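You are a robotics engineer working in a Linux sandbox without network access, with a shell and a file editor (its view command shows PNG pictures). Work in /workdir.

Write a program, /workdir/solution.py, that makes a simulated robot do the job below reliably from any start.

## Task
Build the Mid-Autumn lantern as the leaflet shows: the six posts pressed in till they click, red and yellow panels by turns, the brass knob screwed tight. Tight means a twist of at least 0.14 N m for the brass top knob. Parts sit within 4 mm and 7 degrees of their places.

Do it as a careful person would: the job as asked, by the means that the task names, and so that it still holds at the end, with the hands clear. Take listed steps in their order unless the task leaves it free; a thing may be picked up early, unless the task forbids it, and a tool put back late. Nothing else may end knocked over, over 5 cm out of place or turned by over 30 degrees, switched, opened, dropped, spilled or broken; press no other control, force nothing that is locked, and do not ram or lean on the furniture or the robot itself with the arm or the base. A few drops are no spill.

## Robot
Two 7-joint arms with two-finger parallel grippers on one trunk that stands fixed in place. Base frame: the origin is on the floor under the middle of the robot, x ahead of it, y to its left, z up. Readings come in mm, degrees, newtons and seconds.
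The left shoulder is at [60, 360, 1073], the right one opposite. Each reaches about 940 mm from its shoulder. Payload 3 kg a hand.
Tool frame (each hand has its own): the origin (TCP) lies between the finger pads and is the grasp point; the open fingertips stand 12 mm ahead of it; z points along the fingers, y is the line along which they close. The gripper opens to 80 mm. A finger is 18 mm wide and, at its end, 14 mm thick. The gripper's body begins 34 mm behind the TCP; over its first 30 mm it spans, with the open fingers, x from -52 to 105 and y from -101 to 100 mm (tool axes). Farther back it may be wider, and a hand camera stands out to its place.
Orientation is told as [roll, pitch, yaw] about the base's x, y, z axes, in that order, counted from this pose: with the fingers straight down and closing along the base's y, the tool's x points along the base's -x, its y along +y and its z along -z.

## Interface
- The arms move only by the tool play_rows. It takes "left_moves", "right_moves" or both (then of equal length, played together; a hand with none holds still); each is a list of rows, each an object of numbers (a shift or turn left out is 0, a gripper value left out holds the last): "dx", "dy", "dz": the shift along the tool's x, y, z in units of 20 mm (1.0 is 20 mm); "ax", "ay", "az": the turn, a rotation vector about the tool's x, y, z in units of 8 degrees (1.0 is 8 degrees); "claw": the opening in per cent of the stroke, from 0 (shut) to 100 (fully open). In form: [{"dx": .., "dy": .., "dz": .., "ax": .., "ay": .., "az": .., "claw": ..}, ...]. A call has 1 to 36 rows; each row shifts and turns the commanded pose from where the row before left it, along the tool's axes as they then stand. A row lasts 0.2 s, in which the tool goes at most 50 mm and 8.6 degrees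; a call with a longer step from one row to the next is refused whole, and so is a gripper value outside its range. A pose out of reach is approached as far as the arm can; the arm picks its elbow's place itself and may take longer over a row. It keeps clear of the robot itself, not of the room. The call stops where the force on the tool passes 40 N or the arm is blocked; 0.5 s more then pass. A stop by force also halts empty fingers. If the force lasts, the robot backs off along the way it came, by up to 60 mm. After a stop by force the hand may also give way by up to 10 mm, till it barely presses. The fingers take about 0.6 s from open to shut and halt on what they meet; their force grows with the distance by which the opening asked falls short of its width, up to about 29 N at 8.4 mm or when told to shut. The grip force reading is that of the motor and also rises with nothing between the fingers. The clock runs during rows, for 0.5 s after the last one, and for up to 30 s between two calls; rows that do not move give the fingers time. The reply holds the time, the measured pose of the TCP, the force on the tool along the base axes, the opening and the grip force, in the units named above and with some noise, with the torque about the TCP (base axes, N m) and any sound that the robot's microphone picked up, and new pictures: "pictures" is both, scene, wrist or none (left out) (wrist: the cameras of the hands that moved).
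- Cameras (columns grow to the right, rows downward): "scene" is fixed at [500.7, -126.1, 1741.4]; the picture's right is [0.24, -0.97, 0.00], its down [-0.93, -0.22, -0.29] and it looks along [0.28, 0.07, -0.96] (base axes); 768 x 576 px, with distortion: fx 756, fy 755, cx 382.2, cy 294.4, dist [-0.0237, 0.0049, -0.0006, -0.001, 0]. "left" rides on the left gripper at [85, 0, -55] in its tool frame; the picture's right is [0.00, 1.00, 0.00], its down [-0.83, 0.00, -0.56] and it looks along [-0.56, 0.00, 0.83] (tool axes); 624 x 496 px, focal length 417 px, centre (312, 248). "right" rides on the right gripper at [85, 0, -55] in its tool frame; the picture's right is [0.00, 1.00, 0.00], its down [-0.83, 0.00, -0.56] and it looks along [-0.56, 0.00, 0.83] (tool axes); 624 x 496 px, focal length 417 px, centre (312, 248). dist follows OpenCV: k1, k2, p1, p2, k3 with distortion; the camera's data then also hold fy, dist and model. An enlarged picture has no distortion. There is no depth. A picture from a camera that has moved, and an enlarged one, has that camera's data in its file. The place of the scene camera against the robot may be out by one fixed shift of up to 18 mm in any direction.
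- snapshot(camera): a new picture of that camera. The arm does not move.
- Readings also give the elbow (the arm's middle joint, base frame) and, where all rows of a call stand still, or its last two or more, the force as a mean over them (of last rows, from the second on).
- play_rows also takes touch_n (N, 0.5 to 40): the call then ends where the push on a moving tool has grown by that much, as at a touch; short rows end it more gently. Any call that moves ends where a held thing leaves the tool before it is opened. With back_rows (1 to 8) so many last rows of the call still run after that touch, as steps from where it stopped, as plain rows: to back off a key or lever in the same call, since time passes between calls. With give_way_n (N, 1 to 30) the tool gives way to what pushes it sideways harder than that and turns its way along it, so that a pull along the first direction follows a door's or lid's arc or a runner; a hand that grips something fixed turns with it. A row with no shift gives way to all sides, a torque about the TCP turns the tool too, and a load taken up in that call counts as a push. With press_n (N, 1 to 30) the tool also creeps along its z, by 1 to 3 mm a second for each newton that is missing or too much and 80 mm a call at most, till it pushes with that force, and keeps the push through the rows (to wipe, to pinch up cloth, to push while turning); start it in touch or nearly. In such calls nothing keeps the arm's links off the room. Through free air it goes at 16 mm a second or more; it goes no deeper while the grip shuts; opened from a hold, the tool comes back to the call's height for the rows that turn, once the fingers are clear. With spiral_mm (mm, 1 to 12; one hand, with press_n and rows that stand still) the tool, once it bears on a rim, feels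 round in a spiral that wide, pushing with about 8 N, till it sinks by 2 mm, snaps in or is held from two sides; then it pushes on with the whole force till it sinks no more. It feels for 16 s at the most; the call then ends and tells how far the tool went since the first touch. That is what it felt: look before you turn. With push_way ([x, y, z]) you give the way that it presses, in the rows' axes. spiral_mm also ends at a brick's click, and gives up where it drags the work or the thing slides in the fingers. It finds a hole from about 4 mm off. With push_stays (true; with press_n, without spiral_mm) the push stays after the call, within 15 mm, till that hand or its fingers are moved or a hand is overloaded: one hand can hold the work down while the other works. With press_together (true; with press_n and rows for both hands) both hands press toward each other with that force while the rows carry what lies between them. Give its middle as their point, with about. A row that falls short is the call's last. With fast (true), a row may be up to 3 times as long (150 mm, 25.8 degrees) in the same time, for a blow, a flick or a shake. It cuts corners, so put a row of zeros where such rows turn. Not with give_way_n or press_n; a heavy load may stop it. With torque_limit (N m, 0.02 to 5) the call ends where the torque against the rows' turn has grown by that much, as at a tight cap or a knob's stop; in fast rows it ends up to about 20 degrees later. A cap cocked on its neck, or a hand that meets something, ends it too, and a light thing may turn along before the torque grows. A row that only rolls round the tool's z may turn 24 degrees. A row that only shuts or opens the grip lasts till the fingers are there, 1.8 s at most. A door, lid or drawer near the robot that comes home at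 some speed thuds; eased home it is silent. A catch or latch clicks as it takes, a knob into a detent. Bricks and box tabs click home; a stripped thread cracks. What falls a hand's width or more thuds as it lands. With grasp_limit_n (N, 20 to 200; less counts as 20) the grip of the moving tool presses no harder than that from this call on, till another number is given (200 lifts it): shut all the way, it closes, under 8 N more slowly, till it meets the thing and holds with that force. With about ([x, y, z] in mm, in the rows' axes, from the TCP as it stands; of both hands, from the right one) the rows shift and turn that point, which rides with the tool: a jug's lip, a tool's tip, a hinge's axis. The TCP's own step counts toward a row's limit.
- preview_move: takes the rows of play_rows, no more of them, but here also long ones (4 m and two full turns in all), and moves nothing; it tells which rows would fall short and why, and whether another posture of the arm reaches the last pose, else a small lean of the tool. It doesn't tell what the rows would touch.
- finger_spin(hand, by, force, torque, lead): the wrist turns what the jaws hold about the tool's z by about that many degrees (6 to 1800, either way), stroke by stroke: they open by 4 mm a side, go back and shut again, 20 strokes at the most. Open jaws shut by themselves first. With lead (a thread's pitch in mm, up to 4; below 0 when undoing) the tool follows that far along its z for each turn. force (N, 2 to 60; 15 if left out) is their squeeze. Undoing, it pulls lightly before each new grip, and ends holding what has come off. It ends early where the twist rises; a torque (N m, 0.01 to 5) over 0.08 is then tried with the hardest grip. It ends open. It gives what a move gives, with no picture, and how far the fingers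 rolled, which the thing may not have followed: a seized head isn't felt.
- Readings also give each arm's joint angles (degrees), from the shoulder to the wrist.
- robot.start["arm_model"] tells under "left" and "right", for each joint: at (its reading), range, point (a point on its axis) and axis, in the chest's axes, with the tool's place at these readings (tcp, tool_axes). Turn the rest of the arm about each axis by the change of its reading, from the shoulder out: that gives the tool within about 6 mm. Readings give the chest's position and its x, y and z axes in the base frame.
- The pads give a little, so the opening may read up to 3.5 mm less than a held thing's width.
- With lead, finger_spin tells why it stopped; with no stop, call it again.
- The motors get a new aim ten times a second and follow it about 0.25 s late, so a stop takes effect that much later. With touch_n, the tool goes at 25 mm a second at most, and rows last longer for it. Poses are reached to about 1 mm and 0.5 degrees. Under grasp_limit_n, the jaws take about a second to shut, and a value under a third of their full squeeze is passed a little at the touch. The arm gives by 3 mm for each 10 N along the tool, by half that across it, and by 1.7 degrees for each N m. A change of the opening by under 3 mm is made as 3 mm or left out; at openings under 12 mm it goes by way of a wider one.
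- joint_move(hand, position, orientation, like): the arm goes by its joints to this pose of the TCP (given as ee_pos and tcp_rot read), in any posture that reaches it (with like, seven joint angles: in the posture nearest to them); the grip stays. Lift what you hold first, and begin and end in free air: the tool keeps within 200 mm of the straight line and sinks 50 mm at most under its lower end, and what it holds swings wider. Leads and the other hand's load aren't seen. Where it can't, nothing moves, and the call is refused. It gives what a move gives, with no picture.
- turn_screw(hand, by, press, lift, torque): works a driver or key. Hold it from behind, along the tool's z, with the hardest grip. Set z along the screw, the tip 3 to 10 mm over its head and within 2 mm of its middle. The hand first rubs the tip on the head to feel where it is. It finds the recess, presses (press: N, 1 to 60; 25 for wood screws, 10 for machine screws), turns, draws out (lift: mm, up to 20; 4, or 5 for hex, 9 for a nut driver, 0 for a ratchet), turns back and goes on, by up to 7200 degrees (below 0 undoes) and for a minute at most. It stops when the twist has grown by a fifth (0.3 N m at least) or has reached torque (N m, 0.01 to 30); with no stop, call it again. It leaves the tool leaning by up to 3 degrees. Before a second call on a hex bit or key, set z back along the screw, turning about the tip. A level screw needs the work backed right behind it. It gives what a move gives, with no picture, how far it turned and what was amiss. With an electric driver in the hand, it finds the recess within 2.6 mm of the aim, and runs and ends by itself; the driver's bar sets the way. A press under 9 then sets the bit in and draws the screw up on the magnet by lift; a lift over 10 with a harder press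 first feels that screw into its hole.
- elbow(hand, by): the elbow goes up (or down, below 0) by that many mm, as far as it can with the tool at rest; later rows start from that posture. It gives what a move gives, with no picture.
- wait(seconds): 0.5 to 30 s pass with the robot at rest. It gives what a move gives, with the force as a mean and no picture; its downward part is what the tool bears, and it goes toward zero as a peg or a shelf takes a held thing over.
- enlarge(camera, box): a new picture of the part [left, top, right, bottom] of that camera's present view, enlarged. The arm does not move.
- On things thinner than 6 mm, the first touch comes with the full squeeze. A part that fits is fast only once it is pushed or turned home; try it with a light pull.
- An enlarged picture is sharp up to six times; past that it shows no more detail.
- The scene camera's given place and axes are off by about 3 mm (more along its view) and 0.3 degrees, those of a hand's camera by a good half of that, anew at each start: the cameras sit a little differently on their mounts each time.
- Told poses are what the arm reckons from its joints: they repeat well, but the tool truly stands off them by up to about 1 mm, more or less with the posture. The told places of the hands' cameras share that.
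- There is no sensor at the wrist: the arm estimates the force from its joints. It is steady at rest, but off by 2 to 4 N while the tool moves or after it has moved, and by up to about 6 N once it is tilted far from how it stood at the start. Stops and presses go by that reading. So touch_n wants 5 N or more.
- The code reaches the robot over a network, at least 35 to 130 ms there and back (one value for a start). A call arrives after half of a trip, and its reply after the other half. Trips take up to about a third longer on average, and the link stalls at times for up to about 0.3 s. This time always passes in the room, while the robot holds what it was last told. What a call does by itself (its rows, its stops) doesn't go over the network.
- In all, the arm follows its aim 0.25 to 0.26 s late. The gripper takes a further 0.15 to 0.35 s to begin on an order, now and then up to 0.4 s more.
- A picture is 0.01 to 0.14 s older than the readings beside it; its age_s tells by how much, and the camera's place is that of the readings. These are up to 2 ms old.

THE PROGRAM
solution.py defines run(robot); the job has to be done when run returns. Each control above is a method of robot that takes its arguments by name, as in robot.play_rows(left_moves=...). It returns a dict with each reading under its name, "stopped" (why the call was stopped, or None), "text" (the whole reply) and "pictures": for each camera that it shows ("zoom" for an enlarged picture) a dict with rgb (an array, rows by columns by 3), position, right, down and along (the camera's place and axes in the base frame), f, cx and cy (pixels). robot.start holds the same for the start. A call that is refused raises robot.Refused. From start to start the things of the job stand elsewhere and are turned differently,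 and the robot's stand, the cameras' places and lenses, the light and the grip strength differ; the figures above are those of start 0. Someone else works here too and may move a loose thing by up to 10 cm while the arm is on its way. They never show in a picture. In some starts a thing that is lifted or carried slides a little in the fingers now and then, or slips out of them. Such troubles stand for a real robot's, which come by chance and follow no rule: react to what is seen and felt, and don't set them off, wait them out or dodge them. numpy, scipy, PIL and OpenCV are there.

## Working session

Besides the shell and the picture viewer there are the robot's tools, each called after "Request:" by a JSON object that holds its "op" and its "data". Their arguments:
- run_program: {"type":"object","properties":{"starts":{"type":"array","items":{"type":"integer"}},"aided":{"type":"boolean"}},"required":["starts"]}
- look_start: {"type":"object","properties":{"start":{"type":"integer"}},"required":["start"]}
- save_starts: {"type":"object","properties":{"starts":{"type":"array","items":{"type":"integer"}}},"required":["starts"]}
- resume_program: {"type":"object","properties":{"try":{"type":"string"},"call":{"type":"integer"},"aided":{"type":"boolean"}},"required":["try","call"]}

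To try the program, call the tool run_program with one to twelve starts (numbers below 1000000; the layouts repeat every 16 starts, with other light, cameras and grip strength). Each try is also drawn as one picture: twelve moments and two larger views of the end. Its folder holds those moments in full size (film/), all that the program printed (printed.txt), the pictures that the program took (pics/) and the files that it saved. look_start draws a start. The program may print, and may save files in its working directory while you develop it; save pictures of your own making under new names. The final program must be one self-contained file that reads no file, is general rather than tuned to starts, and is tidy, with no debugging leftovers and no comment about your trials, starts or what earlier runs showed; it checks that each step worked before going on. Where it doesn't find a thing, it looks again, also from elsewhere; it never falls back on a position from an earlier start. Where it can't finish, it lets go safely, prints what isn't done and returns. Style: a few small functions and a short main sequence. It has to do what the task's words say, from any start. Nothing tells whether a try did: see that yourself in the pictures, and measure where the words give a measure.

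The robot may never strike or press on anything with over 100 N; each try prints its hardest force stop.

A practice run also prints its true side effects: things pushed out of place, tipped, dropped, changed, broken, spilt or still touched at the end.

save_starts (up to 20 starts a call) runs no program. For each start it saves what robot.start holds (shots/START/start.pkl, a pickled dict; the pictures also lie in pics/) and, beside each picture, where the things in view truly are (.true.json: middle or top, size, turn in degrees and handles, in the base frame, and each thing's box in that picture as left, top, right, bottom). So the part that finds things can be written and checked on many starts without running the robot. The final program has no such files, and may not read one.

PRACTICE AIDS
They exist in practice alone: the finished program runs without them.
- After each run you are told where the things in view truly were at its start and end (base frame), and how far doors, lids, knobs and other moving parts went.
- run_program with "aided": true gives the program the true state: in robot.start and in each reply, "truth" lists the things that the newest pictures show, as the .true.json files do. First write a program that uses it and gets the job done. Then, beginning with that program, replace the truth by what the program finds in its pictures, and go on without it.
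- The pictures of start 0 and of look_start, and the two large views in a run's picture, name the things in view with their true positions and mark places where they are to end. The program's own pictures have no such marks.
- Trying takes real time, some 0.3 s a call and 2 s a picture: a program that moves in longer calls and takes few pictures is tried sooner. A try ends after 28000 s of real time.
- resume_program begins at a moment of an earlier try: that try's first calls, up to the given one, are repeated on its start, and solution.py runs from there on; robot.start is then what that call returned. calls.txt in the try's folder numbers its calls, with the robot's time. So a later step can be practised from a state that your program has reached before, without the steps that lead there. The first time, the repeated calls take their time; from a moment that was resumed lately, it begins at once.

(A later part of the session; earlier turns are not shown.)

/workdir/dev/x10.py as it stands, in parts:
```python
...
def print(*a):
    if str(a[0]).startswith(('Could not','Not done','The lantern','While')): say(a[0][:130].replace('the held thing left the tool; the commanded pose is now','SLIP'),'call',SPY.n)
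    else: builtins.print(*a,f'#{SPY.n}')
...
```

```bash
cd /workdir && grep -A6 "plan p.* left" runs/042*/full.txt | grep -v "measured base\|steered" | sed -E 's/([0-9]{2})\.[0-9]*/\1/g; s/ +/ /g; s/runs.042_start//; s/.full.txt//' | cut -c1-150 | head -50; grep "^584 " runs/042_start1/log.txt | cut -c150-; python - <<'E'
import pickle,glob
f=glob.glob('/workdir/shots/*/start.pkl')[0]; s=pickle.load(open(f,'rb')); print(s['arm_model']['right']); print([k for k in s if 'arm' not in k])
E
```

```text
1:plan panel 0 left [ 9.5 117 0. 30 3.2 8. 0. 0. ] [6.8, 4.4] [ 670 -171 849 -173 30 0. ] [ 685 -29 853 -255 30 0. ] #1274
1- measured panel 0 0.88 [-4.76 1.62 0. ] #1276
1-picked panel 0 3.4 [-0.79 0.88 -0.46] #1280
1-Could not slide in panel 1: the left arm did not get there: the held thing left the tool (practice drop). call 1282
1- again base 0.85 0.85 [628 -52] 3 #1297
1- again frame 1.0 1.0 [631 141] 3 #1297
1- again panel rack 0.76 0.76 [ 691 -263] 1 #1297
--
2:plan panel 0 left [ 9.5 117 0. 30 3.2 8. 0. 0. ] [7.2, 4.2] [ 639 -248 849 -201 30 -0. ] [ 608 -93 853 -196 30 0. ] #1189
2- measured panel 0 0.82 [ 0.46 -0.72 0. ] #1192
2-picked panel 0 3.4 [1.21 0.13 0.58] #1196
2- measured panel 0 0.93 [-0.66 1.1 4.16] #1200
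2- short 4.392747749908381 [0.0, -2.2, -1.6] #1209
--
2:plan panel 1 left [ 9.5 117 0. 30 3.2 8. 0. 0. ] [5.2, 4.4] [ 653 -212 849 -201 30 -0. ] [688 -16 853 103 30 -0. ] #1246
2- measured panel 1 1.0 [ 0.27 -2.82 0. ] #1248
2-picked panel 1 3.4 [ 0.28 -0.46 -0.76] #1252
2- measured panel 1 1.0 [-3.61 0.13 -3.84] #1257
2- short 0.6452053782953726 [2.2, 0.4, 2.5] #1265
--
2:plan panel 2 left [ 9.5 117 0. 30 3.2 8. 0. 0. ] [5.3, 5.0] [ 667 -177 849 -201 30 -0. ] [ 585 -3.23 853 -136 30 0. ] #1271
2- measured panel 2 0.95 [ 0.05 -0.69 0. ] #1274
2-picked panel 2 3.4 [ 0.96 -0.47 -0.95] #1278
2-Could not slide in panel 3: the left arm did not get there: the held thing left the tool (practice drop). call 1280
2- again base 0.88 0.89 [634 -38] 2 #1297
2- again drum 0.94 0.95 [616 236] 2 #1297
2- again frame 1.0 1.0 [757 258] 3 #1297
--
4:plan post 2 left [ 0 111 0 22 12 14 0 0] [9.2, 9.0] [ 678 114 1081 -89 -20 0.05] [ 568 14 848 -222 22 0. ] #621
4-picked post 2 11 [ 0.67 -0.07 -0.94] #627
4- measured post 2 0.89 [-1.61 -0.34 -0.49] #634
4- short 0.37873114768876803 [-1.3, 1.4, 1.2] #642
4- pressed 8 [-4.7, 3.3, 15] snap #643
--
4:plan panel 0 left [ 12 117 0. 25 3.2 8. 0. 0. ] [7.9, 4.1] [ 638 -207 849 -199 25 0. ] [ 635 58 853 -192 25 0. ] #1484
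4- measured panel 0 0.92 [-2.2 -2.76 0. ] #1488
4-picked panel 0 3.4 [-0.77 0.09 -0.14] #1492
4- measured panel 0 1.0 [0.2 0.9 0.64] #1496
4- short 0.1987712037412166 [0.3, 2.2, 4.4] #1504
--
5:plan post 0 left [ 3.92 50 0. 105 12 14 0. 0. ] [0.5, 4.3] [ 692 74 748 -121 -2.23 19] [ 680 -70 1039 90 63 0. ] #1303
5-picked post 0 10 [-0.2 0.21 1.02] #1308
5-Could not press in post 1: there is no way to carry the post. call 1344
5- again base 0.96 0.96 [633 -12] 1 #1368
5- again drum 0.64 0.79 [754 514] 22 #1368
5- again frame 1.0 1.0 [631 178] 2 #1368
5- again panel rack 0.82 0.82 [ 632 -233] 3 #1368
--
5:plan post 0 left [ 3.92 50 0. 105 12 14 0. 0. ] [-0.7, 4.3] [ 690 72 748 -123 -1.59 18 ] [ 680 -70 1039 90 63 0. ] #1494
5-picked post 0 10 [ 0.62 -1.22 0.5 ] #1499
 -53.4] stopped in row 2 (right hand): the arm was blocked (forearm on something outside); the commanded pose is now t  [1.8s]
{'at': [-37.63, -19.34, -6.96, 145.63, -2.83, 53.61, -42.5], 'range': [[-164.0, 164.0], [-99.0, 99.0], [-164.0, 164.0], [6.0, 174.0], [-164.0, 164.0], [-33.0, 179.0], [-209.0, 119.0]], 'point': [[60.0, -360.0, 0.0], [60.0, -360.0, 0.0], [-22.9, -296.1, 298.2], [32.2, -351.2, 325.3], [293.4, -596.1, 163.8], [293.4, -596.1, 163.8], [358.3, -655.5, 56.8]], 'axis': [[0.0, 0.0, 1.0], [0.6105, 0.792, 0.0], [-0.2623, 0.2022, 0.9436], [0.6965, 0.7164, 0.0401], [0.5935, -0.5438, -0.5933], [0.6757, 0.7371, 0.0003], [0.0002, 0.0002, -1.0]], 'slides': [False, False, False, False, False, False, False], 'tcp': [358.3, -655.5, -43.2], 'tool_axes': [[-1.0, 0.0002, -0.0002], [0.0002, 1.0, 0.0002], [0.0002, 0.0002, -1.0]]}
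['stopped', 'text', 'time', 'left_ee_pos', 'left_tcp_rot', 'left_wrist_force', 'left_wrist_torque', 'left_gripper_width', 'left_gripper_force', 'left_joint angles', 'left_elbow', 'right_ee_pos', 'right_tcp_rot', 'right_wrist_force', 'right_wrist_torque', 'right_gripper_width', 'right_gripper_force', 'right_joint angles', 'right_elbow', 'chest position', 'chest axes', 'pictures']
```

View /workdir/runs/042_start4/film.png

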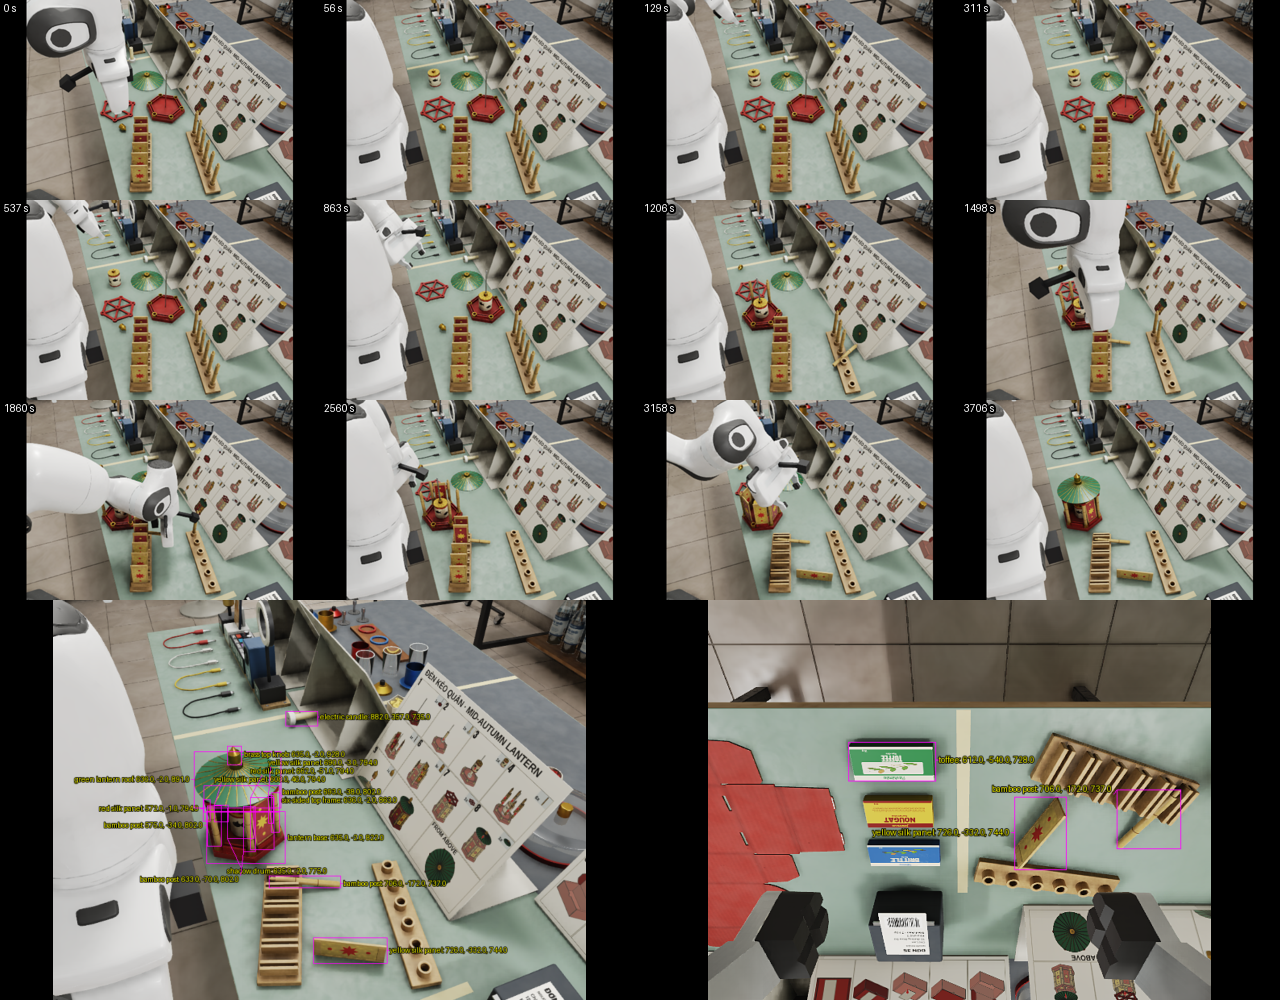

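```bash
cd /workdir && ls && wc -l src/*.py dev/*.py
```

```text
dev
pics
runs
shots
solution.py
src
start0
tmp
    80 src/a_geometry.py
   180 src/b_vision.py
   122 src/c_parts.py
   129 src/c_shapes.py
   226 src/d_hand.py
   212 src/e_bench.py
   185 src/f_carry.py
   114 src/f_room.py
   146 src/g_lantern.py
    65 src/h_recover.py
    60 src/z_main.py
     5 dev/build.py
    26 dev/cases.py
    13 dev/data.py
    64 dev/dry.py
    22 dev/dryfall.py
    42 dev/e1.py
    27 dev/e2.py
    38 dev/e3.py
    61 dev/e4.py
     8 dev/e5.py
     5 dev/final.py
    22 dev/findall.py
    57 dev/hooks.py
    53 dev/lib0.py
    37 dev/load.py
    61 dev/meas.py
    11 dev/mont.py
     6 dev/pics.py
    22 dev/resume.py
     8 dev/show.py
     7 dev/showsurv.py
     7 dev/sub.py
    10 dev/views.py
     5 dev/x1.py
    24 dev/x10.py
    15 dev/x11.py
    20 dev/x12.py
    31 dev/x13.py
    25 dev/x14.py
    22 dev/x2.py
    36 dev/x3.py
    25 dev/x4.py
    15 dev/x5.py
     7 dev/x6.py
     6 dev/x7.py
    16 dev/x8.py
    11 dev/x9.py
  2389 total
```

```bash
cd /workdir && cat src/a_geometry.py src/d_hand.py
```

```text
"""Builds the Mid-Autumn lantern: candle, drum, posts, panels, frame, roof, knob.

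Lengths are in mm and angles in degrees. The place of a thing is a 4x4 matrix whose origin
is the middle of its foot. A pose of a hand is (x, y, z, yaw, pitch, roll).
"""
import itertools
from collections import namedtuple
from contextlib import suppress

import cv2
import numpy as np
from numpy.linalg import inv, norm
from scipy.optimize import least_squares
from scipy.spatial import KDTree
from scipy.spatial.transform import Rotation

TABLE, TABLE_EDGE = 720.0, 540.0  # height of its top, and x of its front
SIXTHS = range(0, 360, 60)
NOWHERE = np.zeros((0, 3))


class Trouble(Exception):
    """A step did not work."""


class NoWay(Trouble):
    """There is no room or reach for a move; nothing has been touched."""


# ---------------------------------------------------------------- geometry

def place(x=0.0, y=0.0, z=0.0, yaw=0.0, pitch=0.0, roll=0.0):
    matrix = np.eye(4)
    matrix[:3, :3] = Rotation.from_euler("xyz", [roll, pitch, yaw], degrees=True).as_matrix()
    matrix[:3, 3] = x, y, z
    return matrix


def places(points, turns):
    matrices = np.tile(np.eye(4), (len(points), 1, 1))
    matrices[:, :3, 3], matrices[:, :3, :3] = points, turns.as_matrix()
    return matrices


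def tool(pose):
    return place(*pose) @ np.diag([-1.0, 1.0, -1.0, 1.0])


def apply(matrix, points):
    return np.asarray(points, float) @ matrix[:3, :3].T + matrix[:3, 3]


def heading(vector):
    return np.degrees(np.arctan2(vector[1], vector[0]))


def tilt(at):
    return np.degrees(np.arccos(np.clip(at[2, 2], -1, 1)))


def wrap(angle, period=360):
    return (angle + period / 2) % period - period / 2


def polar(radius, angle, z=0.0):
    angle = np.radians(angle)
    return np.stack(np.broadcast_arrays(radius * np.cos(angle), radius * np.sin(angle), z), -1)


def ring(radius, z, count=12, start=0):
    return polar(radius, start + np.arange(count) * 360 / count, z)


def grid(xs, ys, zs):
    return np.array(list(itertools.product(*map(np.atleast_1d, (xs, ys, zs)))), float)


def unit(vectors):
    return vectors / (norm(vectors, axis=-1, keepdims=True) + 1e-9)


# ---------------------------------------------------------------- the hands

CLEAR = 945.0  # nothing in the workplace is as tall as this
FINGERS, BODY = slice(6), slice(6, None)  # among the hand's boxes


def hand_boxes(opening):
    """The hand as boxes (low corner, high corner) in the tool frame."""
    gap = opening / 2
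    fingers = [((-9, gap, -7), (9, gap + 14, 12)), ((-10, gap + 1, -20), (10, gap + 20, -7)),
               ((-11, gap + 1, -34), (11, gap + 26, -20))]
    mirrored = [((a[0], -b[1], a[2]), (b[0], -a[1], b[2])) for a, b in fingers]
    return np.array(fingers + mirrored + [
        ((-20, -101, -107), (20, 101, -34)), ((-52, -15, -88), (-20, 15, -45)),
        ((72, -15, -80), (100, 15, -46)), ((20, -15, -92), (90, 15, -70)),
        ((-44, -44, -260), (44, 44, -107))], float)


def lowest(at, opening, parts):
    """The height of the lowest point of these parts of the hand, for one place of the tool or many."""
    heights = hand_boxes(opening)[parts] * at[..., None, None, 2, :3]
    return at[..., 2, 3] + heights.min(-2).sum(-1).min(-1)


def berth(at):
    """Points all over the room that one hand leaves to the other."""
    return apply(at, np.vstack([box(low - 8, high + 8, 14) for low, high in hand_boxes(50)]))


class Hand:
    def __init__(self, robot, side):
        self.robot, self.side, self.state = robot, side, robot.start
        self.sign = 1 if side == "left" else -1
        self.shoulder = np.array([60.0, 360.0 * self.sign, 1073.0])
        self.white, self.mount, self.heard, self.last_pick = None, np.zeros(6), "", None
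        self.resync()

    def read(self, name):
        return self.state[f"{self.side}_{name}"]

    def measured(self):
        return tool([*self.read("ee_pos"), *self.read("tcp_rot")[::-1]])

    def mid_yaw(self, point):
        """The yaw at which the last joint is in the middle of its range."""
        return heading(point - self.shoulder) - 45 * self.sign

    def pose_of(self, matrix, near=None):
        """The pose with the yaw nearest to the given, or else the present one."""
        near = self.pose[3] if near is None else near
        roll, pitch, yaw = Rotation.from_matrix(matrix[:3, :3] * (-1, 1, -1)).as_euler("xyz", degrees=True)
        return np.r_[matrix[:3, 3], near + wrap(yaw - near), pitch, roll]

    def ease(self, pose):
        """Roughly how far (mm) a pose lies within the arm's reach."""
        axis = tool(pose)[:3, 2]
        wrist = pose[:3] - 207 * axis - self.shoulder
        along = wrist @ axis
        stretch = np.hypot(along, norm(wrist - along * axis) - 88)
        twist = abs(pose[3] - self.mid_yaw(pose[:3])) - 1.3 * min(abs(pose[4]), 30)
        bend = 1.1 * np.degrees(np.arcsin(axis[:2] @ unit(wrist[:2]))) - 0.1 * norm(wrist[:2]) - 0.12 * wrist[2]
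        return min(705 - stretch, 3 * (150 - twist), 3 * (13 - bend))

    def rows(self, poses, pace, turn=7):
        rows, aim, last = [], self.aim, self.pose
        for goal in poses:
            change = np.subtract(goal, last)
            count = np.ceil(max(norm(change[:3]) / pace, norm(change[3:]) / turn))
            for pose in np.linspace(last, goal, int(count) + 1)[1:]:
                step, aim = inv(aim) @ tool(pose), tool(pose)
                values = np.r_[step[:3, 3] / 20, Rotation.from_matrix(step[:3, :3]).as_rotvec(degrees=True) / 8]
                rows.append(dict(zip(("dx", "dy", "dz", "ax", "ay", "az"), values.tolist())))
            last = goal
        return rows

    def reaches(self, pose, hang):
        reply = self.robot.preview_move(**{self.side + "_moves": self.rows(self.route(pose, hang), 150, 30) + [{}]})
        return "fall short" not in reply["text"]

    def play(self, rows, **options):
        for first in range(0, len(rows), 36):
            self.state = self.robot.play_rows(**{self.side + "_moves": rows[first:first + 36]}, **options)
            self.heard += str(self.state.get("heard", ""))
            if self.state["stopped"]:
                break
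        return self.state["stopped"]

    def resync(self):
        """Takes the measured pose as the aim; the joints tell which whole turn its yaw is in."""
        *_, fifth, sixth, last = self.read("joint angles")
        self.aim = self.measured()
        self.pose = self.pose_of(self.aim, self.mid_yaw(self.aim[:3, 3])
                                 + self.sign * (last + 45 + fifth * np.cos(np.radians(sixth))))

    def slide(self, *poses, pace=40, **options):
        """Moves through the poses in straight lines. Gives the reason if it was stopped."""
        start, goal = self.pose, np.array(poses[-1], float)
        stopped = self.play(self.rows(poses, pace) + [{}] * 2, **options)
        if stopped:
            way = goal[:3] - start[:3]
            share = (self.measured()[:3, 3] - start[:3]) @ way / max(way @ way, 1e-6)
            goal = start + (goal - start) * np.clip(share, 0, 1)
        self.pose, self.aim = goal, tool(goal)
        off = inv(self.aim) @ self.measured() - np.eye(4)
        if norm(off[:, 3]) > 2.0 or abs(off[:3, :3]).max() > 0.011:
            self.resync()
        return stopped

    def push(self, depth):
        """Aims so much lower, whether or not the tool can follow."""
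        goal = raised(self.pose, -depth)
        if self.play(self.rows([goal], 3) + [{}] * 2):
            self.resync()
            raise Trouble(f"the {self.side} hand pushed too hard")
        self.pose, self.aim = goal, tool(goal)

    def relax(self):
        self.push(self.pose[2] - self.measured()[2, 3])

    def spin(self, angle):
        """Turns the upright tool about its own axis, clockwise from above."""
        count = int(np.ceil(abs(angle) / 24))
        if count and self.play([{"az": angle / count / 8}] * count + [{}] * 2):
            self.resync()
            raise Trouble(f"the {self.side} hand was stopped while turning")
        self.aim = self.aim @ place(yaw=angle)
        self.pose = self.pose_of(self.aim, self.pose[3] - angle)

    def lower(self, pose, pace=5):
        """Goes down to the pose by feel; a touch counts if it comes twice. Gives how far short it stopped."""
        for _ in range(2):
            if not self.slide(pose, pace=pace, touch_n=6):
                break
        return self.measured()[2, 3] - pose[2]

    def move(self, *poses, **options):
        """Moves through free air, and makes sure that the last pose is reached."""
        for path in (poses, poses[-1:], poses[-1:]):
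            stopped = self.slide(*path, **options)
            gap = norm(self.pose - poses[-1])
            if stopped or gap > 10:
                raise Trouble(f"the {self.side} arm did not get there: {stopped or 'out of reach'}")
            if gap == 0:
                break

    def route(self, pose, hang):
        """The way over the top of everything; a long turn is made upright and well within reach."""
        start, end = at_height(self.pose, CLEAR + hang), at_height(pose, CLEAR + hang)
        swing = abs(end[3] - start[3]) > 70 and max(norm(start[4:]), norm(end[4:])) > 20
        if not swing and min(map(self.ease, np.linspace(start, end, 9))) >= min(self.ease(start), self.ease(end), 10) - 1:
            return start, end, pose
        return start, self.relaxed(start), self.relaxed(end), end, pose

    def relaxed(self, pose):
        out, middle = pose[:2] - self.shoulder[:2], self.mid_yaw(pose[:3])
        return np.r_[pose[:2] + unit(out) * min(0, 700 - norm(out)), pose[2], np.clip(pose[3], middle - 135, middle + 135), 0, 0]

    def travel(self, pose, hang=10):
        self.move(*self.route(np.array(pose, float), hang))

    def resting(self):
        return self.pose[1] * self.sign > 440 and self.pose[0] < 490

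    def contorted(self):
        first, _, third, *_ = np.abs(self.read("joint angles"))
        return max(first, third) > 85

    def rest(self):
        """Goes aside, and straightens the arm out if it has wound itself up."""
        pose = [480, 450 * self.sign, 1080, 0, 0, 0]
        self.travel(pose)
        if self.contorted():
            self.state = self.robot.joint_move(hand=self.side, position=pose[:3], orientation=[0, 0, 0],
                                               like=[0, -20, 0, 140, 0, 60, 0])
            self.resync()

    def fingers(self):
        boxes = hand_boxes(self.read("gripper_width"))[FINGERS]
        return apply(self.measured(), np.vstack([box(low, high, 4.6) for low, high in boxes]))

    def grip(self, *openings):
        self.play([row for opening in openings for row in ({"claw": opening / 0.8}, {}, {})])
        return self.read("gripper_width")

    def snapshot(self):
        picture = self.robot.snapshot(camera=self.side)["pictures"][self.side]
        if self.white is None:
            self.white = table_colour(picture)
        self.lens = picture["f"], np.array([picture["cx"], picture["cy"]]), np.array(picture["rgb"].shape[1::-1])
        return View(picture, self.white, self.mount)

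    def close_up(self, points, margin=12):
        """An enlarged picture that holds the points."""
        f, centre, size = self.lens
        local = apply(inv(self.measured() @ CAMERA), points)
        pixels = centre + f * local[:, :2] / local[:, 2:]
        half = max((np.ptp(pixels, axis=0) / 2 + margin * f / local[:, 2].mean()) / size) * size
        half = np.clip(half, size / 12, size / 2)
        middle = np.clip((pixels.min(0) + pixels.max(0)) / 2, half, size - half)
        box = np.r_[middle - half, middle + half].round().astype(int).tolist()
        return View(self.robot.enlarge(camera=self.side, box=box)["pictures"]["zoom"], self.white, self.mount)


CAMERA = place(85, 0, -55, pitch=-34.2) @ place(yaw=90)


def at_height(pose, least):
    """The pose raised to the least height, and so that the hand's body passes over everything."""
    return raised(pose, max(0, least - pose[2], CLEAR - 8 - lowest(tool(pose), 0, BODY)))


def raised(pose, by):
    return pose + np.array([0, 0, by, 0, 0, 0])


def backed(pose, by):
    """The pose moved upward in the plane between the fingers."""
    across = tool(pose)[:3, 1]
    return pose + np.r_[by * unit((0, 0, 1) - across[2] * across), 0, 0, 0]


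def watching(point, distance, yaw, pitch):
    """The pose from which the hand's camera looks straight at a point."""
    return np.r_[point - apply(tool([0, 0, 0, yaw, pitch]) @ CAMERA, (0, 0, distance)), yaw, pitch, 0]
```

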